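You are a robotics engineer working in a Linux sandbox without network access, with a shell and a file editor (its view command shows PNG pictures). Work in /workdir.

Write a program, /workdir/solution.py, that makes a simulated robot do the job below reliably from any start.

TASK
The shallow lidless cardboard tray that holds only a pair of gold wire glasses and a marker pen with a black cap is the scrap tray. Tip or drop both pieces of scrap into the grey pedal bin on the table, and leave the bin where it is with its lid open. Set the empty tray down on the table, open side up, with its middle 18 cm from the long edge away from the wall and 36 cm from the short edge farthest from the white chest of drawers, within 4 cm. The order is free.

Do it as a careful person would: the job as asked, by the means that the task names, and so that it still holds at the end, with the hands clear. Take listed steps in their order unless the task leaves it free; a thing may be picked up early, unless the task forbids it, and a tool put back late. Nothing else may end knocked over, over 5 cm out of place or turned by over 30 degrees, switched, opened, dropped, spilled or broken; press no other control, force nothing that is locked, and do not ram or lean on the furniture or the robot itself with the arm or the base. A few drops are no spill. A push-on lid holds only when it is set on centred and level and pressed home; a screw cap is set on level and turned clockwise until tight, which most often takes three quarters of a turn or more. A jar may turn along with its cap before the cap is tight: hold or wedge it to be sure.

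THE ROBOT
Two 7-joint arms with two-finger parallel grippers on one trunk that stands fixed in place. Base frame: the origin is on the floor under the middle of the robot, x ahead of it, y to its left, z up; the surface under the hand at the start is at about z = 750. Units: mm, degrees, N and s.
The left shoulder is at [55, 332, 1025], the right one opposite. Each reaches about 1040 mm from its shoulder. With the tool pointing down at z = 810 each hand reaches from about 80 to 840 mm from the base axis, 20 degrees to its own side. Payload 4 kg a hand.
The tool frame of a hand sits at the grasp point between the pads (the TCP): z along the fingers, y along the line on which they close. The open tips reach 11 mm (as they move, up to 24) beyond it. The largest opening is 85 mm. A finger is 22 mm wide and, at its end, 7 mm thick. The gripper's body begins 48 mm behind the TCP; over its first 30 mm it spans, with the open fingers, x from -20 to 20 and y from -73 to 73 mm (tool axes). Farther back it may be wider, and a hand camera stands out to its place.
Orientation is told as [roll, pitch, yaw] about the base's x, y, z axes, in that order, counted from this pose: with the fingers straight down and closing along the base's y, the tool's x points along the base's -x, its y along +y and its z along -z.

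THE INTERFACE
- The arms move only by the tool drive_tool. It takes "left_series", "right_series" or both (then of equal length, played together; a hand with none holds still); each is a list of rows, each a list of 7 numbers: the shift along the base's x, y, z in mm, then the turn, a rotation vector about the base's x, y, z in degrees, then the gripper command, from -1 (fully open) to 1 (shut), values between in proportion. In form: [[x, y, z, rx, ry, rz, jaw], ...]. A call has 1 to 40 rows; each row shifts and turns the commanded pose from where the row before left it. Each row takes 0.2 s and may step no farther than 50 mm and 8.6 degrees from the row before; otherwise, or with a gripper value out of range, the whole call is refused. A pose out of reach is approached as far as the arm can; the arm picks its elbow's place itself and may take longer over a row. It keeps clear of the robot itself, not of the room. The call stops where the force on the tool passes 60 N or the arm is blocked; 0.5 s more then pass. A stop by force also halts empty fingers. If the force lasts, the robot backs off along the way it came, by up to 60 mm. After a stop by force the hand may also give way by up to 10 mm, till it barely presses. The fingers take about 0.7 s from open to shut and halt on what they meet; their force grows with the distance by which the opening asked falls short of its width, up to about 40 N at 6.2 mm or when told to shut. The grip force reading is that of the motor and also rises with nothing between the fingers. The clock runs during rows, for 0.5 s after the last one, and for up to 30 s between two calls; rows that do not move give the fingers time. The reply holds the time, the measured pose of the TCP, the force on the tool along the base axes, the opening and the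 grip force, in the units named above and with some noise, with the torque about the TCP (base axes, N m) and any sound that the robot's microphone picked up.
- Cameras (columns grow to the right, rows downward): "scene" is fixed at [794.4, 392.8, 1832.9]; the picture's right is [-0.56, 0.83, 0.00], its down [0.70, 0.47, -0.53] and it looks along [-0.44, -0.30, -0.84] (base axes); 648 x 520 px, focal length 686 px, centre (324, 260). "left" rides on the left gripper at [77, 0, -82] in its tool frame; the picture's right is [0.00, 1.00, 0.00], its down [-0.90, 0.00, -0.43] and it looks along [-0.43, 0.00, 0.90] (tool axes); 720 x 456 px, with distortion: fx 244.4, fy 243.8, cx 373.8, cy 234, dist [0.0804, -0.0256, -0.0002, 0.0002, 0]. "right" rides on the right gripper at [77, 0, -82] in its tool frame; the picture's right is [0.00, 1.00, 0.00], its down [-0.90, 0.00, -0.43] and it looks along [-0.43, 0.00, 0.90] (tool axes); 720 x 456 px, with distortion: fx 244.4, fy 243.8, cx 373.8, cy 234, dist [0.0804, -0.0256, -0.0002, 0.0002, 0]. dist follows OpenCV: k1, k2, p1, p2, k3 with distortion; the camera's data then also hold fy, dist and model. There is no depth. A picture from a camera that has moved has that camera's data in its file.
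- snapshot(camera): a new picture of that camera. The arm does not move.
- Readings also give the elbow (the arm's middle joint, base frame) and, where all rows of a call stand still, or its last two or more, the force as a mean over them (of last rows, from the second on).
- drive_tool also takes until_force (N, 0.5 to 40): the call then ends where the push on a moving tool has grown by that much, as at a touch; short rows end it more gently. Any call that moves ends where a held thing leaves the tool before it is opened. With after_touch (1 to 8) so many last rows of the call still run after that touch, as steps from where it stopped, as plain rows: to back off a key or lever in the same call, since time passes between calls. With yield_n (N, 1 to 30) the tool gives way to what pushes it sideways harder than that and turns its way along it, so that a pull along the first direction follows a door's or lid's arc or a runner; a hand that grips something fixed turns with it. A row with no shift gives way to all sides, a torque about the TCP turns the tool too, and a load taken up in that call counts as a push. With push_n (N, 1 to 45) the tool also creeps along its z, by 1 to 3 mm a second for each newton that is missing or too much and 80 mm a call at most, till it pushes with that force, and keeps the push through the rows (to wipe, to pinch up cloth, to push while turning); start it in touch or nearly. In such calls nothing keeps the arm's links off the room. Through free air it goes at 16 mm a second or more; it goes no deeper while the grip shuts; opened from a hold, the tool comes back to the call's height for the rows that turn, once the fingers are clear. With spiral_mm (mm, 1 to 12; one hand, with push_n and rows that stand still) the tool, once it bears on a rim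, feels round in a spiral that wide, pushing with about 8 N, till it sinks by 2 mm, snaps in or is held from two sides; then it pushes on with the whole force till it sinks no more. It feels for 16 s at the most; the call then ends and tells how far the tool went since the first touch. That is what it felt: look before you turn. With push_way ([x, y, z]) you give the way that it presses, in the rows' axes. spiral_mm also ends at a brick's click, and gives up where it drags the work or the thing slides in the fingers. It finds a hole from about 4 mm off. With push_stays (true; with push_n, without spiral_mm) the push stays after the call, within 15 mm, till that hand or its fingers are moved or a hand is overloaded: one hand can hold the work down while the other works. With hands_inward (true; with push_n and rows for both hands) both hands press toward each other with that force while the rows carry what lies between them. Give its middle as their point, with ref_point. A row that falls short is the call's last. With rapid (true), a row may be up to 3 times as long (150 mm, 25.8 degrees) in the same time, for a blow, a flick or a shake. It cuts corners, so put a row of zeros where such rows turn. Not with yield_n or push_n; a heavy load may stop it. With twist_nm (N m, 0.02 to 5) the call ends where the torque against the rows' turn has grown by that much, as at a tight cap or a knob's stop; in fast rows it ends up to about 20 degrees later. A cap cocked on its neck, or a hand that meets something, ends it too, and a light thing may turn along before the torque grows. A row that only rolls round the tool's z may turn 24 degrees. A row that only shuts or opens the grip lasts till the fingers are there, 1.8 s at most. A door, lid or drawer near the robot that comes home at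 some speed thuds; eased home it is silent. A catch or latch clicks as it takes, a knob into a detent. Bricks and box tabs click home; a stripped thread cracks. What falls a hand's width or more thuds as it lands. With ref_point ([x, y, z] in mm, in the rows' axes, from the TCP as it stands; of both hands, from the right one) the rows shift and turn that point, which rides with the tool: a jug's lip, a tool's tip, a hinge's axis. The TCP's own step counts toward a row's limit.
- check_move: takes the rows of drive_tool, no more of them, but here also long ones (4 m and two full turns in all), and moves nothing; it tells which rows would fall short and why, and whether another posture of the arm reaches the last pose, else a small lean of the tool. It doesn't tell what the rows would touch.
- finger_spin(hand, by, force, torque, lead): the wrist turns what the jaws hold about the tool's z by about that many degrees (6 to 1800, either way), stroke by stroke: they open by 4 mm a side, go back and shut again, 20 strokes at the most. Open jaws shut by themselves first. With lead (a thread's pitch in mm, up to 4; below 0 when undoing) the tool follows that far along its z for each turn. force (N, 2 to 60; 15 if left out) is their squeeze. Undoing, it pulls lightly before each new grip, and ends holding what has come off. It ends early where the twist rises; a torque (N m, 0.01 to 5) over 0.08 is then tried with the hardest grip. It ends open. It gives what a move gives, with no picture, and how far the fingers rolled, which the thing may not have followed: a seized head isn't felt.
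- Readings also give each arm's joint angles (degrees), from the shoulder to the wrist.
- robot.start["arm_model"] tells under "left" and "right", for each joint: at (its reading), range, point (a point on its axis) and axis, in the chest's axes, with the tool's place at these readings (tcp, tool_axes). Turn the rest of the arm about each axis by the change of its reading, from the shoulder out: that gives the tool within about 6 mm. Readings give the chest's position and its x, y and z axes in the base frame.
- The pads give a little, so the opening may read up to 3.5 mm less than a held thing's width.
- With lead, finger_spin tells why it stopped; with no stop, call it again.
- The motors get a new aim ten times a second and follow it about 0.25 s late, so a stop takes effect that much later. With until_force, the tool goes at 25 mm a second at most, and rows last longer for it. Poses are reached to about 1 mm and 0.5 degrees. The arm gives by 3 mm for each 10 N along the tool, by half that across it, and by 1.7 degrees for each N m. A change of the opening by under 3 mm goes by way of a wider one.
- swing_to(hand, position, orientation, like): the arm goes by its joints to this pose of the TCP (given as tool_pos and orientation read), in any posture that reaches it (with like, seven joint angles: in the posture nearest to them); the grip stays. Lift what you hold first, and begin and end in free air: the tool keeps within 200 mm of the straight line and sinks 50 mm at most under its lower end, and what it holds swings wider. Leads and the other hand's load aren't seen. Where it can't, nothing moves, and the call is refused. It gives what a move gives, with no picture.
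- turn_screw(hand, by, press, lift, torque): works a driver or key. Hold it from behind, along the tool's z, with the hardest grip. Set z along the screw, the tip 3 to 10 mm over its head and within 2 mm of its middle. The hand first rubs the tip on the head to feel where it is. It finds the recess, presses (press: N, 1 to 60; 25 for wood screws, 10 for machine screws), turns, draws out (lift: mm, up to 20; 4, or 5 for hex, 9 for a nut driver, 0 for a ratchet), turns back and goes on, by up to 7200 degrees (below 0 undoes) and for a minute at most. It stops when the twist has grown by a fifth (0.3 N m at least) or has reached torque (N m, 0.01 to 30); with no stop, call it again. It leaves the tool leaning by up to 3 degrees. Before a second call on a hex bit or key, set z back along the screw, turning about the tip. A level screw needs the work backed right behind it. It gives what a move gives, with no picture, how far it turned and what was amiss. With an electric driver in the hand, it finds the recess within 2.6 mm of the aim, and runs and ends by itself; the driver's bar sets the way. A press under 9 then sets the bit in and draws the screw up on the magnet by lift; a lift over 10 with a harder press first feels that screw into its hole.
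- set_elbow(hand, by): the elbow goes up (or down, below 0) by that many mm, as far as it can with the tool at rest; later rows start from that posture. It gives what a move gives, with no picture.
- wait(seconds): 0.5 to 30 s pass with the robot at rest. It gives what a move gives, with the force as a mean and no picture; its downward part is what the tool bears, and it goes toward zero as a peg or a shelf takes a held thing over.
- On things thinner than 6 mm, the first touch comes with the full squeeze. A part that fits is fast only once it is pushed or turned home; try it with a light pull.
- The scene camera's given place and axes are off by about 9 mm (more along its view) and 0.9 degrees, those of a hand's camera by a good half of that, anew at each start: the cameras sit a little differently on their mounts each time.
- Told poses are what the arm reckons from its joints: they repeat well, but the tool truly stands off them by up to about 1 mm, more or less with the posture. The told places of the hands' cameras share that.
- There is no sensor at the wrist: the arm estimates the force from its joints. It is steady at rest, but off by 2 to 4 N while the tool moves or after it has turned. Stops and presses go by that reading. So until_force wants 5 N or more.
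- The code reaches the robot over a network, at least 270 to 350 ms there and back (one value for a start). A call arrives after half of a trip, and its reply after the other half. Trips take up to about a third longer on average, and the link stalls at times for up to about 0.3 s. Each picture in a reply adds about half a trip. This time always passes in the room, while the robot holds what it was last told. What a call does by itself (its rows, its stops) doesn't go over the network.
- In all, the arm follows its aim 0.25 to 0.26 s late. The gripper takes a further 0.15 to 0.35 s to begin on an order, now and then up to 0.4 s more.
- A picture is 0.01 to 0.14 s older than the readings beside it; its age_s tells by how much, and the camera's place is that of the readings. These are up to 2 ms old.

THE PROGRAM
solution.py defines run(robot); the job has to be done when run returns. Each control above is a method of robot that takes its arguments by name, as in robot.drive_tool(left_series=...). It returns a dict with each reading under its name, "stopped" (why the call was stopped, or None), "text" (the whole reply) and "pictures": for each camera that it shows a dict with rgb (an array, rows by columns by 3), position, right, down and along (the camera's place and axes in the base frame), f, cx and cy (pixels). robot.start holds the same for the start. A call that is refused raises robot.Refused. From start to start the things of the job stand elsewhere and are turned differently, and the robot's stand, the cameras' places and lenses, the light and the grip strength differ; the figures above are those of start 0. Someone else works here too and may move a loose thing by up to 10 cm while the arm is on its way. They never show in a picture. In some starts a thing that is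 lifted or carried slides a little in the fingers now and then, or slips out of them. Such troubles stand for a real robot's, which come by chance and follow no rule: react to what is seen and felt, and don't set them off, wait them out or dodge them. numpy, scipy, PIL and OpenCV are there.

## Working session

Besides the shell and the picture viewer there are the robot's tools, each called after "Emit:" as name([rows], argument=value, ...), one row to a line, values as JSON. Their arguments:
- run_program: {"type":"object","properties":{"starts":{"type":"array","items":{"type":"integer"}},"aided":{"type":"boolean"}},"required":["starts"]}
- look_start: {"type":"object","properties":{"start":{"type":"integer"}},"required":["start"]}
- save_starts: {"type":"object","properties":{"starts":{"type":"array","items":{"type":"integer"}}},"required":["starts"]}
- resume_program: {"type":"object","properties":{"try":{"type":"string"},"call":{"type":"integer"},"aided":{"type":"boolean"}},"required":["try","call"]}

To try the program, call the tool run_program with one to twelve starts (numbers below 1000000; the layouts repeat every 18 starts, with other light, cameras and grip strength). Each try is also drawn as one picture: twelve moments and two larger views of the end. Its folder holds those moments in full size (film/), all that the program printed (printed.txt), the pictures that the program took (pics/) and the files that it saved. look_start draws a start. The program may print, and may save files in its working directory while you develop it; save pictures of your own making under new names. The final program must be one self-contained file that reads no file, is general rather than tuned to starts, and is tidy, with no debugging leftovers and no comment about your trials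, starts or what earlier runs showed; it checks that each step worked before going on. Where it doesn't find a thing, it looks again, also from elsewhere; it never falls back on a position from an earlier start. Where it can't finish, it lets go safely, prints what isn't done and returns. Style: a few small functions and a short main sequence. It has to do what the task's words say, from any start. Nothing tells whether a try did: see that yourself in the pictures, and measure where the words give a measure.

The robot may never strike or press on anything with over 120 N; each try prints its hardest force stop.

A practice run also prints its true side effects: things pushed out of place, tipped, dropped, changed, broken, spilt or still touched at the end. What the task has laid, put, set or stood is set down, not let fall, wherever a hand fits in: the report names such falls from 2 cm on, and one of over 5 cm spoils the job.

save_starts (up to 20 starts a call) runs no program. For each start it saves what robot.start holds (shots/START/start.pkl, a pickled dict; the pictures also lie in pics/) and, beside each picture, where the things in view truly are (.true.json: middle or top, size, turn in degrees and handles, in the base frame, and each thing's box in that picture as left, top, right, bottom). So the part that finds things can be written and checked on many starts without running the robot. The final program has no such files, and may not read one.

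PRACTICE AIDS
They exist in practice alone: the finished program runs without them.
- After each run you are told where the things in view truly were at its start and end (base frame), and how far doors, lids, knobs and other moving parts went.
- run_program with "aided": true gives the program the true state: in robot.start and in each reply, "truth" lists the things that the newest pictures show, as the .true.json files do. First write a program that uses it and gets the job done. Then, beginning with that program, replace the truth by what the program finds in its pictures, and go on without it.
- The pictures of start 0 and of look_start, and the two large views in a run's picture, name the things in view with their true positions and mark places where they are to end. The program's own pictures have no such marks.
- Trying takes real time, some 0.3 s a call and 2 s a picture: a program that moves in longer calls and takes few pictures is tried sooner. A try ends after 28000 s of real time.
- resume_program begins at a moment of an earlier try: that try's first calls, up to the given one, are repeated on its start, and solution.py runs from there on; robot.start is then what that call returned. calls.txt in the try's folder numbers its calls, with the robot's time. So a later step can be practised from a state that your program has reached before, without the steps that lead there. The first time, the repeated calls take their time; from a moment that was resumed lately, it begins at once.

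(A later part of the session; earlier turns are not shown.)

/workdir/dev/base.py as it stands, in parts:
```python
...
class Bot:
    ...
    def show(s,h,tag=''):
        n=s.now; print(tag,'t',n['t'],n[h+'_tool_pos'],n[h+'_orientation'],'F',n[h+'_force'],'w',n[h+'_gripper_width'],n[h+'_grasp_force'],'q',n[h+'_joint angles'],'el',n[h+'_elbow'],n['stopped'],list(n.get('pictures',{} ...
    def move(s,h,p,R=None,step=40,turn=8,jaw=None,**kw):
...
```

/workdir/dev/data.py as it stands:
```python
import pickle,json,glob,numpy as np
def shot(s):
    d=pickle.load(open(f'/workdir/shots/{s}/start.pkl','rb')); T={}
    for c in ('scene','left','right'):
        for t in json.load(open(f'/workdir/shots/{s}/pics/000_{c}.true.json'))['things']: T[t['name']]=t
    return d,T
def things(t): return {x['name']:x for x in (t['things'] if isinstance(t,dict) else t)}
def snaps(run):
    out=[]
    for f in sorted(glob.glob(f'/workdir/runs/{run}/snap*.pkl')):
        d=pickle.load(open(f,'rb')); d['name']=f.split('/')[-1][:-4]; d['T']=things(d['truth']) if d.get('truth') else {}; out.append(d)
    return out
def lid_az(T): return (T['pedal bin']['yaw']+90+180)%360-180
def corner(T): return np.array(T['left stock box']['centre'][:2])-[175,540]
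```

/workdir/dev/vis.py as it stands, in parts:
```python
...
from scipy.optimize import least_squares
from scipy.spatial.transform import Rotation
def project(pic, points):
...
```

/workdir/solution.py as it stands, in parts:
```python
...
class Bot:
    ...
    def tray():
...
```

View /workdir/pics/a.png

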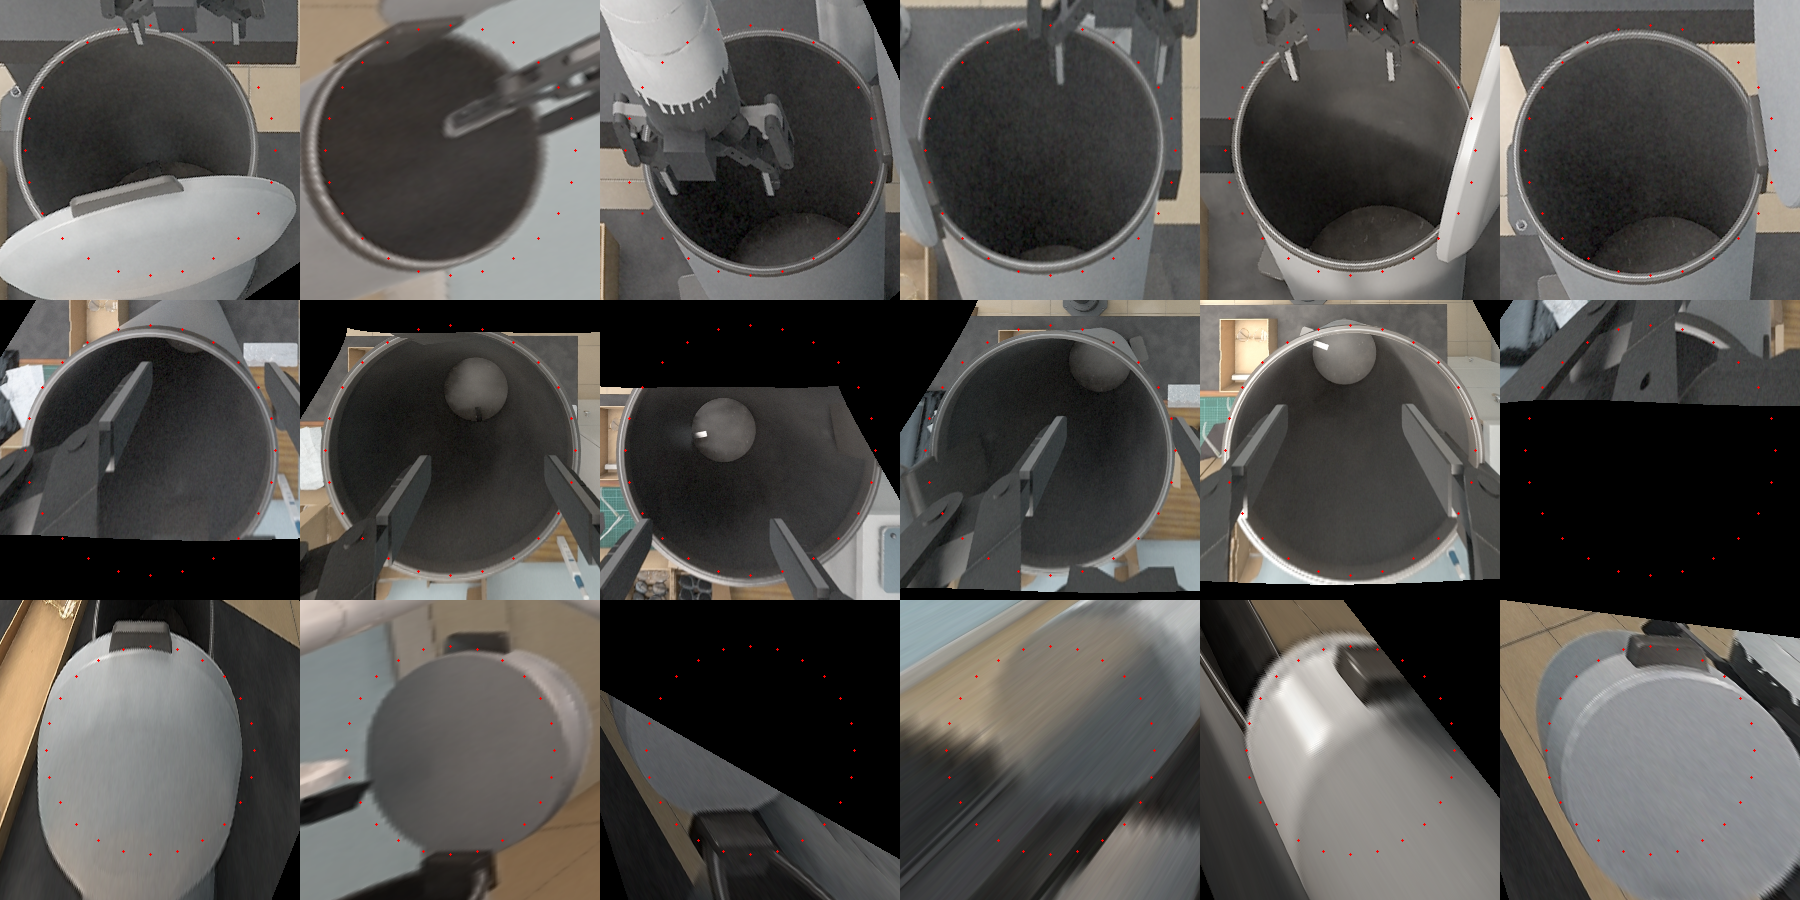

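```bash
cd /workdir; cat > dev/p0_head.py <<'E'
"""Drop the glasses and the marker from the scrap tray into the pedal bin, then set the tray down.

The right hand does the work; the left one steps aside and watches the bin.
Lengths are in mm and angles in degrees, in the base frame unless said otherwise.
"""
from dataclasses import dataclass

import cv2
import numpy as np
from scipy.optimize import least_squares
from scipy.spatial.transform import Rotation

TABLE_Z = 750.0
MAT = np.array([320.0, 1280.0])         # the dark mat along the table's edge away from the wall
GOAL = np.array([180.0, 360.0])         # the tray's middle, from that edge and from the short edge
TRAY_HALF = np.array([125.0, 83.0])
TRAY_TOP, TRAY_WALL, TRAY_FLOOR = TABLE_Z + 58, 4.0, TABLE_Z + 3
BIN_RADIUS, BIN_MOUTH, BIN_TOP = 125.0, 114.0, TABLE_Z + 345
LID_OUT, LID_Z = 141.0, TABLE_Z + 474   # the open lid's middle: off the bin's axis, and its height
FULL_OPENING = 85.0
UP = np.array([0.0, 0.0, 1.0])
FINGERS_DOWN = np.diag([-1.0, 1.0, -1.0])
RNG = np.random.default_rng(0)


class Trouble(Exception):
    """A step did not work out."""


@dataclass
class Place:
    """Where a thing stands on the table and which way it is turned."""
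    xy: np.ndarray
    angle: float

    def world(self, points):
        return np.asarray(points, float) @ turn("z", self.angle).T + [*self.xy, 0]

    def local(self, points):
        return (np.asarray(points, float) - [*self.xy, 0]) @ turn("z", self.angle)


def turn(order, angles):
    return Rotation.from_euler(order, angles, degrees=True).as_matrix()


def length(vectors):
    return np.sqrt(np.square(vectors).sum(-1))


def box_distance(offsets, half):
    """Signed distance from a box round the origin."""
    over = np.abs(offsets) - half
    return length(np.maximum(over, 0)) + np.minimum(over.max(-1), 0)


E
cat > dev/p1_arm.py <<'E'
# ---------------------------------------------------------------- arms

HAND_BALLS = np.array([                 # x, y, z and radius in the tool's frame
    (0, 0, -250, 45), (0, 0, -195, 45), (0, 0, -140, 45), (0, 0, -85, 42),
    (0, -50, -60, 25), (0, 50, -60, 25), (0, -35, -25, 24), (0, 35, -25, 24),
    (0, -22, 8, 20), (0, 22, 8, 20), (-50, 0, -95, 30),
    (77, 0, -95, 24), (60, -28, -150, 28), (60, 28, -150, 28)], float)


class Arm:
    """One arm: its readings, its kinematics and the balls that stand for its body."""

    def __init__(self, robot, readings, side):
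        self.robot, self.readings, self.side = robot, readings, side
        model = {key: np.array(value, float) for key, value in robot.start["arm_model"][side].items()}
        chest, axes = np.array(readings["chest position"]), np.array(readings["chest axes"])
        self.zero, self.limits = model["at"], model["range"].T
        self.points, self.axes = chest + model["point"] @ axes, model["axis"] @ axes
        self.tcp, self.tool = chest + model["tcp"] @ axes, (model["tool_axes"] @ axes).T
        self.opening = FULL_OPENING
        self.load = np.zeros((0, 4))    # balls for what the hand holds

    def read(self, name):
        return np.array(self.readings[f"{self.side}_{name}"], float)

    def pose(self):
        return self.read("tool_pos"), turn("xyz", self.read("orientation")) @ FINGERS_DOWN

    def forward(self, joints):
        """For many postures: the tool's place and axes, and each joint's place and axis."""
        spin, shift = np.tile(np.eye(3), (len(joints), 1, 1)), np.zeros((len(joints), 3))
        points, axes = [], []
        for point, axis, angle in zip(self.points, self.axes, (joints - self.zero).T):
            points.append(spin @ point + shift)
            axes.append(spin @ axis)
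            spin = spin @ Rotation.from_rotvec(np.outer(angle, axis), degrees=True).as_matrix()
            shift = points[-1] - spin @ point
        return spin @ self.tcp + shift, spin @ self.tool, np.stack(points, 1), np.stack(axes, 1)

    def solve(self, places, tools, seeds=None, spare=12):
        """Postures for many tool poses, `spare` degrees inside the joints' ends, and which are true."""
        joints = seeds
        if seeds is None:
            joints = np.tile(self.limits.mean(0), (len(places), 1)) + [0, 30, 0, 0, 0, 60, 0]
            joints += RNG.normal(size=joints.shape) * [25, 15, 25, 15, 25, 25, 90]
        for _ in range(30):
            place, tool, points, axes = self.forward(joints)
            twist = Rotation.from_matrix(tools @ tool.transpose(0, 2, 1)).as_rotvec()
            error = np.hstack([(places - place) / 300, twist])
            slope = np.dstack([np.cross(axes, place[:, None] - points) / 300, axes])
            step = slope @ np.linalg.solve(slope.transpose(0, 2, 1) @ slope + 0.003 * np.eye(6), error[..., None])
            step = np.degrees(step[..., 0])
            step /= np.maximum(1, np.abs(step).max(1, keepdims=True) / 25)
            joints = np.clip(joints + step, self.limits[0] + spare, self.limits[1] - spare)
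        return joints, length(error) < 0.004

    def balls(self, joints):
        """For many postures: the middles of the balls of arm, hand and load; and their radii."""
        place, tool, points, _ = self.forward(joints)
        upper = np.linspace(points[:, 1], points[:, 3], 5, axis=1)
        fore = np.linspace(points[:, 3], points[:, 5], 7, axis=1)[:, 1:]
        hand = np.vstack([HAND_BALLS, self.load])
        middles = np.hstack([upper, fore, place[:, None] + hand[:, :3] @ tool.transpose(0, 2, 1)])
        return middles, np.r_[55, 55, 55, 55, 62, 52, 46, 42, 42, 46, 52, hand[:, 3]]

    def call(self, control, **arguments):
        """Use one of the robot's controls and tell why it stopped, if it did."""
        try:
            self.readings.update(control(**arguments))
        except self.robot.Refused as refusal:
            raise Trouble(f"a move was refused: {refusal}") from refusal
        return self.readings["stopped"]

    def slide(self, place, tool=None, step=20, **options):
        """Move the tool in a straight line."""
        here, now = self.pose()
        twist = Rotation.from_matrix((now if tool is None else tool) @ now.T).as_rotvec(degrees=True)
        count = int(np.clip(np.ceil(max(length(place - here) / step, length(twist) / 4)), 1, 40))
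        row = [*((place - here) / count), *(twist / count), 1 - 2 * self.opening / FULL_OPENING]
        return self.call(self.robot.drive_tool, **{f"{self.side}_series": [list(map(float, row))] * count}, **options)

    def grip(self, opening):
        """Open or shut the fingers and tell how far apart they end."""
        self.opening = opening
        self.slide(self.pose()[0])
        return float(self.read("gripper_width"))

    def swing(self, joints):
        """Go to a posture by the joints."""
        place, tool = (part[0] for part in self.forward(joints[None])[:2])
        angles = Rotation.from_matrix(tool @ FINGERS_DOWN).as_euler("xyz", degrees=True)
        return self.call(self.robot.swing_to, hand=self.side, position=place.tolist(),
                         orientation=angles.tolist(), like=joints.tolist())


E
cat > dev/p2_plan.py <<'E'
# ---------------------------------------------------------------- ways through the room

class Room:
    """The robot and what it has found so far."""

    def __init__(self, robot):
        readings = dict(robot.start)
        self.robot = robot
        self.left, self.right = Arm(robot, readings, "left"), Arm(robot, readings, "right")
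        self.table = self.tray = self.bin = None    # the table's corner; the bin's angle points to its lid
        self.mount = np.zeros(6)                    # how the right camera sits off its told pose


def bin_distance(place, points):
    """Distance from the bin's wall, its pedal and its upright lid with the tab on top."""
    local = place.local(points)
    x, y, z = np.moveaxis(local, -1, 0)
    wall = np.hypot(np.hypot(x, y) - (BIN_RADIUS + BIN_MOUTH) / 2, np.maximum(z - BIN_TOP + 6, 0)) - 6
    out = x - LID_OUT - 0.07 * (z - LID_Z)
    lid = np.hypot(out, np.maximum(np.hypot(y, z - LID_Z) - BIN_RADIUS + 12, 0)) - 16
    tab = length(np.stack([out, np.maximum(np.abs(y) - 30, 0), z - LID_Z - BIN_RADIUS - 10], -1)) - 14
    pedal = box_distance(local - [-150, 0, TABLE_Z], [30, 45, 48])
    return np.min([wall, lid, tab, pedal], 0)


def clearances(room, arm, joints):
    """For many postures: how far each ball of the arm stays from everything else, and where it is."""
    middles, radii = arm.balls(joints)
    other = room.left if arm is room.right else room.right
    others, sizes = other.balls(other.read("joint angles")[None])
    gaps = [(cdist(middles.reshape(-1, 3), others[0]) - sizes).min(1).reshape(middles.shape[:2]) - 15,
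            length(middles[..., :2]) - 45,          # the robot's mast
            middles[..., 2] - np.where(middles[..., 0] < 200, 900, TRAY_TOP)]   # its trunk, things on the table
    if room.bin:
        gaps.append(bin_distance(room.bin, middles))
    return np.min(gaps, 0) - radii, middles


def rate_ways(room, arm, ways, steps=10):
    """The cost of each way (a row of postures), and each ball's least clearance along it."""
    joints = np.linspace(ways[:, :-1], ways[:, 1:], steps, axis=2, endpoint=False)
    joints = np.hstack([joints.reshape(len(ways), -1, 7), ways[:, -1:]])
    gaps, middles = clearances(room, arm, joints.reshape(-1, 7))
    gaps, middles = gaps.reshape(*joints.shape[:2], -1), middles.reshape(*joints.shape[:2], -1, 3)
    risk = 30 * np.exp(-gaps / 12).sum(-1)
    if len(arm.load):                               # a load stays over the mat, where it could be picked up again
        over = box_distance(room.table.local(middles[:, :, -3])[..., :2] - MAT / 2, MAT / 2 - 80)
        risk += np.clip(over / 20, 0, 6)
    stride = length(np.diff(middles, axis=1)).max(-1) + 2 * length(np.diff(joints, axis=1))
    return (stride * (1 + stride / 200 + risk[:, 1:])).sum(1) + 60 * risk[:, -1], gaps.min(1)


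def plan(room, arm, goals, prices=0.0):
    """Breed ways to the goal postures; give the best clear one and the number of its goal."""
    start = arm.read("joint angles")
    prices = np.broadcast_to(prices, len(goals))
    allowed = np.minimum(clearances(room, arm, start[None])[0][0] - 4, 10)
    for _ in range(3 if len(goals) else 0):
        ends = np.resize(RNG.permutation(len(goals)), 300)
        ways = np.linspace(start, goals[ends], 4, axis=1)
        ways[100:, 1:-1] += RNG.normal(size=(200, 2, 7)) * 20
        costs = rate_ways(room, arm, ways)[0] + prices[ends]
        for spread, keep in zip(np.geomspace(15, 2, 24), np.geomspace(40, 4, 24).astype(int)):
            best = np.argsort(costs)[:keep]
            ways, costs, ends = ways[best], costs[best], ends[best]
            young = np.repeat(ways[:, None], 80 // keep, 1)
            young[:, :, 1:-1] += RNG.normal(size=young[:, :, 1:-1].shape) * spread
            rates = rate_ways(room, arm, young.reshape(-1, 4, 7))[0].reshape(keep, -1) + prices[ends, None]
            better = rates.min(1) < costs
            ways[better], costs[better] = young[better, rates[better].argmin(1)], rates[better].min(1)
        way, end = ways[costs.argmin()], ends[costs.argmin()]
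        options = [(rate_ways(room, arm, part[None], 120 // (len(part) - 1)), part) for part in (way[::3], way)]
        for (_, gaps), part in sorted(options, key=lambda option: option[0][0][0] + 50 * len(option[1])):
            if (gaps[0] >= allowed).all():
                return part, end
    raise Trouble(f"the {arm.side} arm finds no clear way")


def follow(arm, way):
    """Swing along a way in legs short enough to keep close to it."""
    for start, end in zip(way, way[1:]):
        legs = int(np.abs(end - start)[:6].max() // 50) + 1
        for joints in np.linspace(start, end, legs + 1)[1:]:
            if stopped := arm.swing(joints):
                raise Trouble(stopped)


def way_to(room, arm, places, tools, prices=0.0):
    """Plan a way to one of many tool poses."""
    joints, good = arm.solve(places, tools)
    good &= clearances(room, arm, joints)[0].min(1) > 12
    return plan(room, arm, joints[good], np.broadcast_to(prices, len(good))[good])[0]


def drop_poses(room, arm, count=40000):
    """Tool poses that hold the load in or just over the bin's mouth, and the price of each."""
    tools = turn("ZYZ", RNG.uniform([-180, 0, -180], [180, 85, 180], (count, 3))) @ FINGERS_DOWN
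    middles = room.bin.world(RNG.uniform([-45, -45, BIN_TOP - 10], [45, 45, BIN_TOP + 130], (count, 3)))
    places = middles - tools @ arm.load[:, :3].mean(0)
    near = length(places - 310 * tools[:, :, 2] - arm.points[1]) < 730
    places, tools = places[near], tools[near]
    balls = np.vstack([HAND_BALLS, arm.load])
    points = places[:, None] + balls[:, :3] @ tools.transpose(0, 2, 1)
    gap = (bin_distance(room.bin, points) - balls[:, 3]).min(1)
    load = room.bin.local(points[:, len(HAND_BALLS):])
    inside = BIN_MOUTH - (length(load[..., :2]) + arm.load[:, 3]).max(1)
    prices = (20 * np.maximum(55 - inside, 0) + 30 * np.maximum(40 - gap, 0)
              + 5 * np.maximum(load[..., 2].min(1) - BIN_TOP, 0))
    best = [i for i in np.argsort(prices) if inside[i] > 20 and gap[i] > 15][:500]
    if not best:
        raise Trouble("the bin's mouth is out of reach")
    return places[best], tools[best], prices[best]


E
sed -i 's/^from scipy.spatial.transform import Rotation/from scipy.spatial.distance import cdist\nfrom scipy.spatial.transform import Rotation/' dev/p0_head.py
cat > dev/t_plan.py <<'E'
import sys,time; sys.path.insert(0,'dev')
from data import *
exec(''.join(open(f'dev/{f}.py').read() for f in ('p0_head','p1_arm','p2_plan')))
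np.set_printoptions(precision=0,suppress=True,linewidth=200)
class R: Refused=KeyError
def test(s,binp=None):
    d,T=shot(s); r=R(); r.start=d; room=Room(r)
    room.bin=binp or Place(np.array(T['pedal bin']['centre'][:2]),lid_az(T)); room.table=Place(corner(T),0); room.tray=Place(np.array(T['left stock box']['centre'][:2]),0)
    out=f'{s:2d} bin {room.bin.xy} {room.bin.angle:4.0f}'
    a=room.left; c0=clearances(room,a,a.read('joint angles')[None])[0].min(); t=time.time()
    n=100; P=np.array([300,680,1250])+RNG.uniform(-40,40,(n,3)); Tl=turn('ZYZ',RNG.uniform([-180,0,-180],[180,20,180],(n,3)))@FINGERS_DOWN
    try:
        w=way_to(room,a,P,Tl); out+=f' L c0 {c0:.0f} min {rate_ways(room,a,w[None],50)[1].min():.0f} n{len(w)} {time.time()-t:.1f}s'
        a.readings['left_joint angles']=w[-1]
    except Trouble as e:
        out+=f' L c0 {c0:.0f} FAIL'; a.readings['left_joint angles']=np.array([-60,10,0,60,0,100,0.])
    a=room.right; t=time.time()
    j,g=a.solve(np.array([[*room.tray.xy,900]]*20),np.array([turn('z',-90)@FINGERS_DOWN]*20)); j=j[g]; a.readings['right_joint angles']=j[np.abs(j[:,2]).argmin()]
    a.load=np.array([[x+32,0,10,26] for x in np.linspace(-48,48,5)],float)
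    try:
        w=way_to(room,a,*drop_poses(room,a)); q=np.linspace(w[:-1],w[1:],30,axis=1).reshape(-1,7); m=a.balls(q)[0][:,-3]; tl=a.forward(w[-1:])[1][0]
        out+=f' | R min {rate_ways(room,a,w[None],50)[1].min():.0f} n{len(w)} edge {(m[:,0]-room.table.xy[0]).min():.0f}..{(m[:,0]-room.table.xy[0]).max():.0f} zmax {m[:,2].max():.0f} end {m[-1]-[*room.bin.xy,1095]} tilt {np.degrees(np.arccos(-tl[2,2])):.0f} q {w[-1]} {time.time()-t:.1f}s'
    except Trouble as e: out+=f' | R FAIL {e}'
    print(out,flush=True)
if sys.argv[1]=='a':
    for s in range(18): test(s)
else:
    for az in range(-170,-60,15):
        test(4,Place(np.array([500,300.]),az))
E
export OMP_NUM_THREADS=1 OPENBLAS_NUM_THREADS=1; python3 dev/t_plan.py b > /tmp/b.txt & python3 dev/t_plan.py a; wait; cat /tmp/b.txt
```

```text
 0 bin [474. 280.]   14 L c0 8 min 8 n4 1.0s | R min 52 n4 edge 163..206 zmax 1225 end [-6.  1. 77.] tilt 74 q [ 69.  36. -16.  71.  88.  70.  31.] 1.4s
 1 bin [459. 287.]  -50 L c0 8 min 8 n4 1.2s | R min 41 n4 edge 79..188 zmax 1392 end [-11.  28.  75.] tilt 53 q [ 50.  27. -23.  76.  42.  32. -80.] 1.7s
 2 bin [608. 217.]   97 L c0 10 min 10 n4 1.1s | R min 56 n4 edge 112..175 zmax 1244 end [ 9. -1. 44.] tilt 43 q [ 33.  43. -13.  39.  -4.  58. 153.] 1.7s
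 3 bin [505. 301.] -173 L c0 23 min 23 n4 1.2s | R min 49 n4 edge 171..229 zmax 1250 end [ 16.  -2. 105.] tilt 47 q [ 30.  43. -32.  41.  -6.  62.  46.] 1.6s
 4 bin [477. 317.]  -85 L c0 8 min 8 n4 1.2s | R min 38 n4 edge 73..208 zmax 1505 end [18. 31. 81.] tilt 61 q [ 62.  49. -38.  47. -93. -72.  74.] 1.7s
 5 bin [457. 214.]  -26 L c0 8 min 8 n2 1.2s | R min 34 n4 edge 64..178 zmax 1229 end [-7. 17. 83.] tilt 63 q [ 57.  21. -17.  83.  71.  44.  82.] 1.7s
 6 bin [480. 282.]    1 L c0 8 min 8 n4 1.2s | R min 56 n4 edge 91..175 zmax 1261 end [-22.  17. 100.] tilt 77 q [ 27.  26. -39.  89. 157.   8.  28.] 1.7s
 7 bin [454. 250.]   -7 L c0 10 min 10 n4 1.2s | R min 54 n4 edge 69..175 zmax 1235 end [10.  0. 76.] tilt 39 q [61. 24. 11. 68. -5. 49. 34.] 1.7s
 8 bin [480. 290.]   82 L c0 7 min 7 n4 1.2s | R min 49 n4 edge 128..212 zmax 1244 end [ 3. -1. 95.] tilt 67 q [ 71.  40. -11.  53.  74.  73.  60.] 1.7s
 9 bin [436. 262.]  101 L c0 29 min 29 n4 1.0s | R min 56 n4 edge 104..232 zmax 1233 end [-27.  -4. 104.] tilt 58 q [ 46.  38.  24.  57. -73.  88.  85.] 1.4s
10 bin [454. 244.]  -24 L c0 9 min 9 n4 0.9s | R min 51 n4 edge 76..175 zmax 1216 end [10. -4. 95.] tilt 69 q [ 71.  31. -10.  69.  76.  70.  49.] 1.5s
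11 bin [476. 342.]   96 L c0 9 min 9 n4 0.9s | R min 48 n4 edge 132..175 zmax 1261 end [ 21. -14.  99.] tilt 62 q [ 52.  27.  -3.  78. -22.  14.  25.] 1.5s
12 bin [420. 268.]  -72 L c0 11 min 11 n4 1.1s | R min 37 n4 edge 137..238 zmax 1551 end [ 5.  2. 69.] tilt 38 q [  59.   35.  -27.   52.   45.   71. -112.] 1.9s
13 bin [547. 222.]  107 L c0 27 min 27 n4 1.2s | R min 41 n4 edge 175..216 zmax 1270 end [ 24.  -9. 102.] tilt 68 q [ 15.  30. -52.  80.  76.  24. 125.] 1.8s
14 bin [515. 268.]  150 L c0 24 min 24 n4 1.2s | R min 56 n4 edge 151..211 zmax 1251 end [ -9. -10. 120.] tilt 57 q [ 54.  21.  11.  79. -37.  29.  69.] 1.8s
15 bin [477. 305.]  -79 L c0 7 min 7 n4 1.2s | R min 47 n4 edge 98..224 zmax 1519 end [-11.  10.  31.] tilt 47 q [ 59.  47. -34.  38.  64.  73. 129.] 1.8s
16 bin [431. 344.]   70 L c0 38 min 38 n4 1.2s | R min 51 n4 edge 175..190 zmax 1236 end [14.  3. 76.] tilt 38 q [ 56.  40. -24.  41.  34.  67.  20.] 1.8s
17 bin [438. 280.]  -17 L c0 11 min 11 n4 1.2s | R min 52 n4 edge 115..188 zmax 1256 end [  5. -16.  62.] tilt 55 q [ 62.  35. -24.  59.  66.  70.  97.] 1.8s
 4 bin [500. 300.] -170 L c0 -36 FAIL | R min 46 n4 edge 175..236 zmax 1217 end [ 33. -22. 116.] tilt 50 q [ 22.  43. -46.  46.  -2.  60.  -4.] 1.8s
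 4 bin [500. 300.] -155 L c0 -23 min -23 n2 1.0s | R min 47 n4 edge 142..242 zmax 1344 end [ 11.  44. 120.] tilt 74 q [ 33.  50.  -5.  45. -71.  66.  85.] 1.3s
 4 bin [500. 300.] -140 L c0 -19 min -19 n4 1.0s | R min 31 n4 edge 175..274 zmax 1225 end [ 31.   9. 118.] tilt 72 q [ 24.  60. -34.  26. -40.  75.  68.] 1.8s
 4 bin [500. 300.] -125 L c0 7 min 7 n4 1.3s | R FAIL the right arm finds no clear way
 4 bin [500. 300.] -110 L c0 7 min 7 n4 1.3s | R min 29 n4 edge 109..233 zmax 1549 end [ 19.  34. 122.] tilt 54 q [ 70.  49.  -8.  25.  49.  72. -93.] 1.7s
 4 bin [500. 300.]  -95 L c0 7 min 7 n2 1.2s | R min 39 n4 edge 116..224 zmax 1604 end [13. 29. 76.] tilt 51 q [ 76.  41.  18.  48.  23.  53. -71.] 1.8s
 4 bin [500. 300.]  -80 L c0 7 min 7 n4 1.3s | R min 53 n4 edge 84..184 zmax 1512 end [-11.  20. 129.] tilt 66 q [ 66.  36. -16.  62.  75.  60. -60.] 1.9s
 4 bin [500. 300.]  -65 L c0 7 min 7 n4 1.3s | R min 53 n4 edge 109..180 zmax 1554 end [-31. -12. 123.] tilt 61 q [ 59.  38. -34.  50.  77.  72. 108.] 1.8s
```

```bash
cd /workdir; cat > dev/p4_act.py <<'E'
# ---------------------------------------------------------------- handling

def tip_reach(opening):
    """How far the fingertips stand beyond the TCP."""
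    return np.sqrt(57.5 ** 2 - (opening / 2 - 5.7) ** 2) - 33


def finger_outline(opening):
    """Points on the outer edges of the fingers and their links, in the tool's frame."""
    depth = np.arange(0.0, 90, 3)
    wide = opening / 2 + np.interp(depth, [0, 20, 43, 51, 90], [8, 10, 22, 31, 45])
    thick = np.interp(depth, [0, 30, 50, 70], [11, 11, 14, 20])
    edge = np.stack([thick, wide, tip_reach(opening) - depth], 1)
    return np.vstack([edge * [x, y, 1] for x in (-1, 1) for y in (-1, 1)])


def in_tray(room, place):
    return box_distance(room.tray.local([*place.xy, 0])[:2], TRAY_HALF) < 0


def grasp_pose(room, piece, place, grasp):
    """The tool pose of a grasp (spot along the piece, flip, pitch, lean), and the room it leaves."""
    spot, flip, pitch, lean = grasp
    inside = in_tray(room, place)
    floor = TRAY_FLOOR if inside else TABLE_Z
    tool = turn("z", place.angle) @ turn("XYZ", [lean, pitch, flip]) @ FINGERS_DOWN
    points = finger_outline(piece.opening) @ tool.T
    lowest = min(points[:, 2].min(), (finger_outline(piece.width) @ tool.T)[:, 2].min())
    tcp = place.world([spot, 0, floor + piece.height]) + tool[:, 2] * (0.5 - piece.height - lowest) / tool[2, 2]
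    local = room.tray.local(tcp + points)
    aside = box_distance(local[:, :2], TRAY_HALF)
    gap = np.maximum(-aside - TRAY_WALL if inside else aside, local[:, 2] - TRAY_TOP).min()
    return tcp, tool, gap


def choose_grasp(room, piece, place):
    """The best grasp that the arm reaches, and the way to the pose above it."""
    arm = room.right
    grasps = np.array(list(product(piece.spots, (0, 180), (0, -15, 15), range(-24, 25, 4))), float)
    tcps, tools, gaps = map(np.array, zip(*(grasp_pose(room, piece, place, grasp) for grasp in grasps)))
    prices = 600 * np.maximum(5 - gaps, 0) + np.abs(grasps) @ [15, 0, 60, 60]
    best = np.tile(np.argsort(prices)[:40], 6)
    low, good = arm.solve(tcps[best], tools[best])
    high, fine = arm.solve(tcps[best] - HOVER * tools[best, :, 2], tools[best], low)
    middles, radii = arm.balls(low)
    good &= fine & ((bin_distance(room.bin, middles) - radii).min(1) > 5)
    way, end = plan(room, arm, high[good], prices[best][good])
    return grasps[best][good][end], way


def close_in(arm, tcp, tool):
    """Lower the open fingers to a pose; a touch well before it means they have landed on something."""
    arm.slide(tcp, tool, step=5, until_force=10)
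    if length(arm.pose()[0] - tcp) > 7:
        raise Trouble("the fingers met something on the way down")


def pick(room, piece, place):
    """Take a piece between the fingers and lift it. One that lies by a wall is drawn clear first."""
    arm = room.right
    grasp, way = choose_grasp(room, piece, place)
    follow(arm, way)
    arm.grip(piece.opening)
    seen = find_piece(room, shoot(room), piece, near=place)
    if seen is None or length(seen.world([60, 0, 0]) - place.world([60, 0, 0])) > 12:
        raise Trouble(f"the {piece.name} no longer lies where it did")
    tcp, tool, gap = grasp_pose(room, piece, seen, grasp)
    note("grasp", piece.name, grasp, gap, tcp)
    arm.slide(tcp - HOVER * tool[:, 2], tool)
    close_in(arm, tcp, tool)
    if grasp[3]:
        arm.grip(piece.width - 3)
        shift = turn("z", seen.angle) @ [0, -np.sign(grasp[3]) * (10 + abs(grasp[3])), 0]
        arm.slide(tcp + shift + UP, step=6)
        arm.grip(piece.opening)
        seen = Place(seen.xy + shift[:2], seen.angle)
        tcp, tool, _ = grasp_pose(room, piece, seen, grasp * [1, 1, 1, 0])
        arm.slide(tcp + 3 * UP, tool, step=3)
        arm.slide(tcp, tool, step=3)
    width = arm.grip(0)
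    if abs(width - piece.width) > 0.3 * piece.width:
        raise Trouble(f"the fingers missed the {piece.name}")
    ends = np.linspace(-1, 1, 5) * (piece.length - piece.width) / 2
    spine = seen.world([(x, 0, TRAY_FLOOR + piece.height) for x in ends])
    arm.load = np.c_[(spine - tcp) @ tool, np.full(5, piece.width / 2 + 3)]
    arm.slide(tcp + 100 * UP, step=12)
    check_hold(arm, piece)


def check_hold(arm, piece):
    if arm.read("gripper_width") < 0.4 * piece.width:
        raise Trouble(f"the {piece.name} slipped from the fingers")


def drop(room, piece):
    """Carry the held piece to the bin's mouth and let it go there."""
    arm = room.right
    follow(arm, way_to(room, arm, *drop_poses(room, arm)))
    shoot(room); shoot(room, "scene")
    check_hold(arm, piece)
    arm.grip(min(piece.width + 35, FULL_OPENING))
    arm.load = arm.load[:0]
    shoot(room)


def let_go(room):
    """Open the fingers where they are and raise them over the things on the table."""
    arm = room.right
    arm.load = arm.load[:0]
    if arm.opening < 20:
        arm.grip(min(float(arm.read("gripper_width")) + 10, FULL_OPENING))
    here, tool = arm.pose()
    if here[2] < TRAY_TOP + 60:
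        arm.slide(here + tool[:, 2] * (TRAY_TOP + 60 - here[2]) / tool[2, 2], step=10)


def move_tray(room, goal):
    """Pinch a long wall, carry the tray just over the table and set it down at the goal."""
    arm, tray = room.right, room.tray
    tcp = tray.world([0, TRAY_WALL / 2 - TRAY_HALF[1], TRAY_TOP - 12])
    tools = np.array([turn("z", tray.angle + flip) @ FINGERS_DOWN for flip in (0, 180)] * 30)
    follow(arm, way_to(room, arm, np.tile(tcp + 70 * UP, (60, 1)), tools))
    arm.grip(40)
    shoot(room)
    close_in(arm, tcp, None)
    arm.grip(0)
    shift = np.r_[goal - tray.xy, 0]
    arm.slide(tcp + 12 * UP, step=4)
    arm.slide(tcp + 12 * UP + shift, step=12)
    arm.slide(tcp + shift, step=2, until_force=6)
    arm.grip(40)
    let_go(room)


E
cat > dev/aid.py <<'E'
from itertools import product
import pickle
HOVER=75.0
@dataclass
class Piece:
    name:str; length:float; width:float; height:float; opening:float; spots:tuple
GLASSES=Piece('glasses',137,49,20,60,(-34,34)); MARKER=Piece('marker',137,18,9,26,(-5,-20,-35,10))
np.set_printoptions(precision=1,suppress=True,linewidth=220)
LOG=open('log.txt','w'); T={}; N=[0]
def note(*a): print(*a,file=LOG,flush=True)
def upd(r):
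    t=r.get('truth')
    if t: T.update({x['name']:x for x in (t['things'] if isinstance(t,dict) else t)})
_call=Arm.call
def call(self,control,**k):
    r=_call(self,control,**k); upd(self.readings)
    note('swing' if 'like' in k else 'drive',self.side[0],self.readings['t'],self.read('tool_pos'),self.read('orientation'),'F',self.read('force'),'w',self.read('gripper_width'),self.read('grasp_force'),
         ('dq',np.abs(self.read('joint angles')-k['like']).max().round(1)) if 'like' in k else '',(r or '')[:70],[l for l in self.readings['text'].split('\n') if 'sound' in l or 'heard' in l] or '',
         [T[n]['centre'] for n in ('gold wire glasses','marker pen','left stock box')])
    return r
Arm.call=call
def shoot(room,cam='right',tag=''):
    r=room.robot.snapshot(camera=cam); upd(r); N[0]+=1
    pickle.dump({**{k:v for k,v in room.right.readings.items() if k not in('pictures','truth')},'pic':r['pictures'][cam],'truth':list(T.values())},open(f'snap{N[0]:02d}_{cam}{tag}.pkl','wb'))
    return r['pictures'][cam]
def find_piece(room,pic,piece,near=None):
    if piece is GLASSES: t=T['gold wire glasses']; return Place(np.array(t['centre'][:2]),t['yaw'])
    m=np.array(T['marker pen']['centre'][:2]); d=np.array(T['marker cap']['centre'][:2])-m if 'marker cap' in T else np.array([0,52.])
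    return Place(m+d/12,np.degrees(np.arctan2(d[1],d[0])))
def look(room,target,distance,low,high,tag=''):
    a=RNG.uniform(low,high,(150,3)); R0=turn('ZYZ',np.c_[a[:,:2],a[:,2]-a[:,0]]); tools=R0@turn('y',11)@FINGERS_DOWN
    follow(room.right,way_to(room,room.right,np.array(target)+distance*R0[:,:,2]-tools@[77,0,-82],tools))
    if room.right.opening<85: room.right.grip(85)
    return shoot(room,tag=tag)
def run(robot):
    room=Room(robot); upd(robot.start)
    def tray(): t=T['left stock box']; room.tray=Place(np.array(t['centre'][:2]),t['yaw']+90)
    tray(); room.table=Place(room.tray.xy-[175,540],0); t=T['pedal bin']; room.bin=Place(np.array(t['centre'][:2]),t['yaw']+90)
    look(room,[*room.tray.xy,TRAY_FLOOR],330,[-180,0,-10],[180,8,10],'cal')
    look(room,[*room.tray.xy,TRAY_FLOOR],270,[-180,0,-95],[180,8,-85],'cal')
    look(room,[*room.bin.xy,1150],480,[-125,50,-180],[-95,58,180],'bin')
    n=100; follow(room.left,way_to(room,room.left,np.array([300,680,1250])+RNG.uniform(-40,40,(n,3)),turn('ZYZ',RNG.uniform([-180,0,-180],[180,20,180],(n,3)))@FINGERS_DOWN))
    shoot(room,tag='bin'); shoot(room,'scene')
    for piece in (GLASSES,MARKER):
        for _ in range(3):
            try:
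                look(room,[*room.tray.xy,TRAY_FLOOR],270,[-180,0,-95],[180,8,-85],'tray'); tray()
                p=find_piece(room,None,piece)
                if length(p.xy-room.bin.xy)<125: break
                pick(room,piece,p); drop(room,piece); break
            except Trouble as e:
                note('TROUBLE',e); let_go(room)
    look(room,[*room.tray.xy,TRAY_FLOOR],270,[-180,0,-95],[180,8,-85],'tray'); tray()
    move_tray(room,room.table.world([*GOAL,0])[:2]); tray()
    look(room,[*room.tray.xy,TRAY_FLOOR],330,[-180,0,-10],[180,8,10],'end')
E
cat dev/p0_head.py dev/p1_arm.py dev/p2_plan.py dev/p4_act.py dev/aid.py > solution.py
```

```text
(no output)
```

Emit:
run_program(starts=[3,12], aided=true)

```text
start 3: the program ran to its end; ended at 168 s after 80 calls; force stops 0; side effects: none; picture: runs/005_start3/film.png
truly, at the start (base frame, mm): gold wire glasses middle [417.0, -52.0, 766.0], turned -90.0 degrees; bin top [505.0, 301.0, 774.0], turned 97.0 degrees; marker pen middle [575.0, -64.0, 762.0], turned -93.0 degrees; left stock box middle [480.0, -50.0, 779.0], turned -90.0 degrees; packing table top [745.0, 50.0, 750.0], turned -90.0 degrees; pedal bin lid middle [358.0, 284.0, 1224.0], turned to 94.0 degrees (shut 0.0, open 94.0); pedal bin middle [505.0, 301.0, 922.0], turned 97.0 degrees; pedal middle [654.0, 318.0, 789.0], turned to -0.0 degrees (shut 0.0, open 6.0); lid ear middle [712.0, 307.0, 804.0], turned to 0.0 degrees (shut 0.0, open 90.0); corner tab middle [704.0, 262.0, 805.0], turned to 0.0 degrees (shut 0.0, open 90.0); lid ear middle [696.0, 466.0, 814.0], turned to 90.0 degrees (shut 0.0, open 90.0); box near end wall middle [696.0, 216.0, 806.0], turned to 3.0 degrees (shut 0.0, open 90.0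); box near end wall middle [695.0, 214.0, 803.0], turned to 0.0 degrees (shut 0.0, open 90.0); corner tab middle [691.0, 169.0, 807.0], turned to 5.0 degrees (shut 0.0, open 90.0); corner tab middle [691.0, 167.0, 804.0], turned to 0.0 degrees (shut 0.0, open 90.0); tuck flap middle [775.0, 470.0, 843.0], turned to 90.0 degrees (shut 0.0, open 105.0)
truly, at the end (base frame, mm): bin top [505.0, 301.0, 774.0], turned 97.0 degrees; left stock box middle [486.0, -229.0, 779.0], turned -90.0 degrees; packing table top [745.0, 50.0, 750.0], turned -90.0 degrees; left temple arm middle [700.0, -109.0, 779.0], turned to -0.0 degrees (shut 85.0, open 0.0); right temple arm middle [798.0, -198.0, 780.0], turned to 0.0 degrees (shut 88.0, open 0.0); clear plastic bag middle [761.0, -337.0, 753.0], its own corners [[655.0, -302.0, 755.0], [664.0, -393.0, 751.0], [873.0, -372.0, 751.0], [864.0, -280.0, 755.0]], 100% lying open; clear plastic bag middle [763.0, -365.0, 758.0], its own corners [[653.0, -341.0, 759.0], [673.0, -430.0, 762.0], [877.0, -388.0, 753.0], [859.0, -298.0, 759.0]], 100% lying open; clear plastic bag middle [765.0, -363.0, 755.0], its own corners [[654.0, -358.0, 754.0], [688.0, -442.0, 764.0], [882.0, -368.0, 753.0], [850.0, -282.0, 759.0]], 100% lying open; clear glasses middle [796.0, -104.0, 775.0], turned 136.0 degrees; black lens cloth middle [829.0, -202.0, 754.0], its own corners [[756.0, -148.0, 752.0], [825.0, -188.0, 753.0], [890.0, -258.0, 769.0], [840.0, -201.0, 753.0]], 73% lying open; clear plastic bag middle [800.0, -368.0, 761.0], its own corners [[689.0, -375.0, 761.0], [732.0, -455.0, 765.0], [917.0, -359.0, 761.0], [875.0, -278.0, 762.0]], 100% lying open; cutting mat middle [809.0, -115.0, 751.0], turned -90.0 degrees; pedal bin lid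 middle [358.0, 284.0, 1224.0], turned to 94.0 degrees (shut 0.0, open 94.0)
truly, parts that move: pedal bin lid turns from 0 (shut) to 94 (open) degrees: 94 at the start, 94 to 94 on the way, 94 at the end; pedal turns from 0 (shut) to 6 (open) degrees: -0 at the start, -0 to -0 on the way, -0 at the end; lid ear turns from 0 (shut) to 90 (open) degrees: 0 at the start, 0 to 0 on the way, 0 at the end; corner tab turns from 0 (shut) to 90 (open) degrees: 0 at the start, 0 to 5 on the way, 5 at the end; lid ear turns from 0 (shut) to 90 (open) degrees: 90 at the start, 90 to 90 on the way, 90 at the end; box near end wall turns from 0 (shut) to 90 (open) degrees: 3 at the start, 3 to 3 on the way, 3 at the end; box near end wall turns from 0 (shut) to 90 (open) degrees: 0 at the start, 0 to 0 on the way, 0 at the end; corner tab turns from 0 (shut) to 90 (open) degrees: 0 at the start, 0 to 0 on the way, 0 at the end

start 12: the program ran to its end; ended at 193 s after 88 calls; force stops 0; side effects: none; picture: runs/005_start12/film.png
truly, at the start (base frame, mm): gold wire glasses middle [367.0, -2.0, 766.0], turned -90.0 degrees; bin top [420.0, 268.0, 774.0], turned -162.0 degrees; marker pen middle [525.0, -14.0, 762.0], turned -93.0 degrees; left stock box middle [430.0, 0.0, 779.0], turned -90.0 degrees; packing table top [695.0, 100.0, 750.0], turned -90.0 degrees; pedal bin lid middle [465.0, 127.0, 1224.0], turned to 94.0 degrees (shut 0.0, open 94.0); pedal bin middle [420.0, 268.0, 922.0], turned -162.0 degrees; pedal middle [374.0, 411.0, 789.0], turned to -0.0 degrees (shut 0.0, open 6.0); box near end wall middle [646.0, 266.0, 806.0], turned to 3.0 degrees (shut 0.0, open 90.0); corner tab middle [654.0, 312.0, 805.0], turned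 to 0.0 degrees (shut 0.0, open 90.0); box near end wall middle [645.0, 264.0, 803.0], turned to 0.0 degrees (shut 0.0, open 90.0); corner tab middle [641.0, 219.0, 807.0], turned to 5.0 degrees (shut 0.0, open 90.0); lid ear middle [662.0, 357.0, 804.0], turned to 0.0 degrees (shut 0.0, open 90.0); corner tab middle [641.0, 217.0, 804.0], turned to 0.0 degrees (shut 0.0, open 90.0)
truly, at the end (base frame, mm): bin top [420.0, 268.0, 774.0], turned -162.0 degrees; left stock box middle [435.0, -179.0, 779.0], turned -90.0 degrees; packing table top [695.0, 100.0, 750.0], turned -90.0 degrees; left temple arm middle [650.0, -59.0, 779.0], turned to -0.0 degrees (shut 85.0, open 0.0); clear plastic bag middle [711.0, -287.0, 753.0], its own corners [[605.0, -252.0, 755.0], [614.0, -343.0, 751.0], [823.0, -322.0, 751.0], [814.0, -230.0, 755.0]], 100% lying open; right temple arm middle [748.0, -148.0, 780.0], turned to 0.0 degrees (shut 88.0, open 0.0); clear plastic bag middle [713.0, -315.0, 758.0], its own corners [[603.0, -291.0, 759.0], [623.0, -380.0, 762.0], [827.0, -338.0, 753.0], [809.0, -248.0, 759.0]], 100% lying open; clear plastic bag middle [715.0, -313.0, 755.0], its own corners [[604.0, -308.0, 754.0], [638.0, -392.0, 764.0], [832.0, -318.0, 753.0], [800.0, -232.0, 759.0]], 100% lying open; clear plastic bag middle [750.0, -318.0, 761.0], its own corners [[639.0, -325.0, 761.0], [682.0, -405.0, 765.0], [867.0, -309.0, 761.0], [825.0, -228.0, 762.0]], 100% lying open; clear glasses middle [746.0, -54.0, 775.0], turned 136.0 degrees; black lens cloth middle [779.0, -152.0, 754.0], its own corners [[706.0, -98.0, 752.0], [775.0, -138.0, 753.0], [840.0, -208.0, 769.0], [790.0, -151.0, 753.0]], 73% lying open; cutting mat middle [759.0, -65.0, 751.0], turned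 -90.0 degrees; pedal bin lid middle [465.0, 127.0, 1224.0], turned to 94.0 degrees (shut 0.0, open 94.0); black mailer pile middle [710.0, -445.0, 758.0], turned -97.0 degrees; black mailer bag middle [706.0, -503.0, 767.0], its own corners [[560.0, -412.0, 767.0], [543.0, -556.0, 767.0], [860.0, -594.0, 767.0], [878.0, -450.0, 768.0]], 100% lying open; black mailer bag middle [710.0, -503.0, 770.0], its own corners [[568.0, -406.0, 770.0], [544.0, -548.0, 771.0], [859.0, -602.0, 770.0], [884.0, -459.0, 771.0]], 100% lying open
truly, parts that move: pedal bin lid turns from 0 (shut) to 94 (open) degrees: 94 at the start, 94 to 94 on the way, 94 at the end; pedal turns from 0 (shut) to 6 (open) degrees: -0 at the start, -0 to -0 on the way, -0 at the end; box near end wall turns from 0 (shut) to 90 (open) degrees: 3 at the start, 3 to 3 on the way, 3 at the end; corner tab turns from 0 (shut) to 90 (open) degrees: 0 at the start, 0 to 5 on the way, 5 at the end; box near end wall turns from 0 (shut) to 90 (open) degrees: 0 at the start, 0 to 0 on the way, 0 at the end; lid ear turns from 0 (shut) to 90 (open) degrees: 0 at the start, 0 to 0 on the way, 0 at the end; corner tab turns from 0 (shut) to 90 (open) degrees: 0 at the start, 0 to 0 on the way, 0 at the end; right temple arm turns from 88 (shut) to 0 (open) degrees: 87.6 at the start, 0 to 87.7 on the way, 0 at the end
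```

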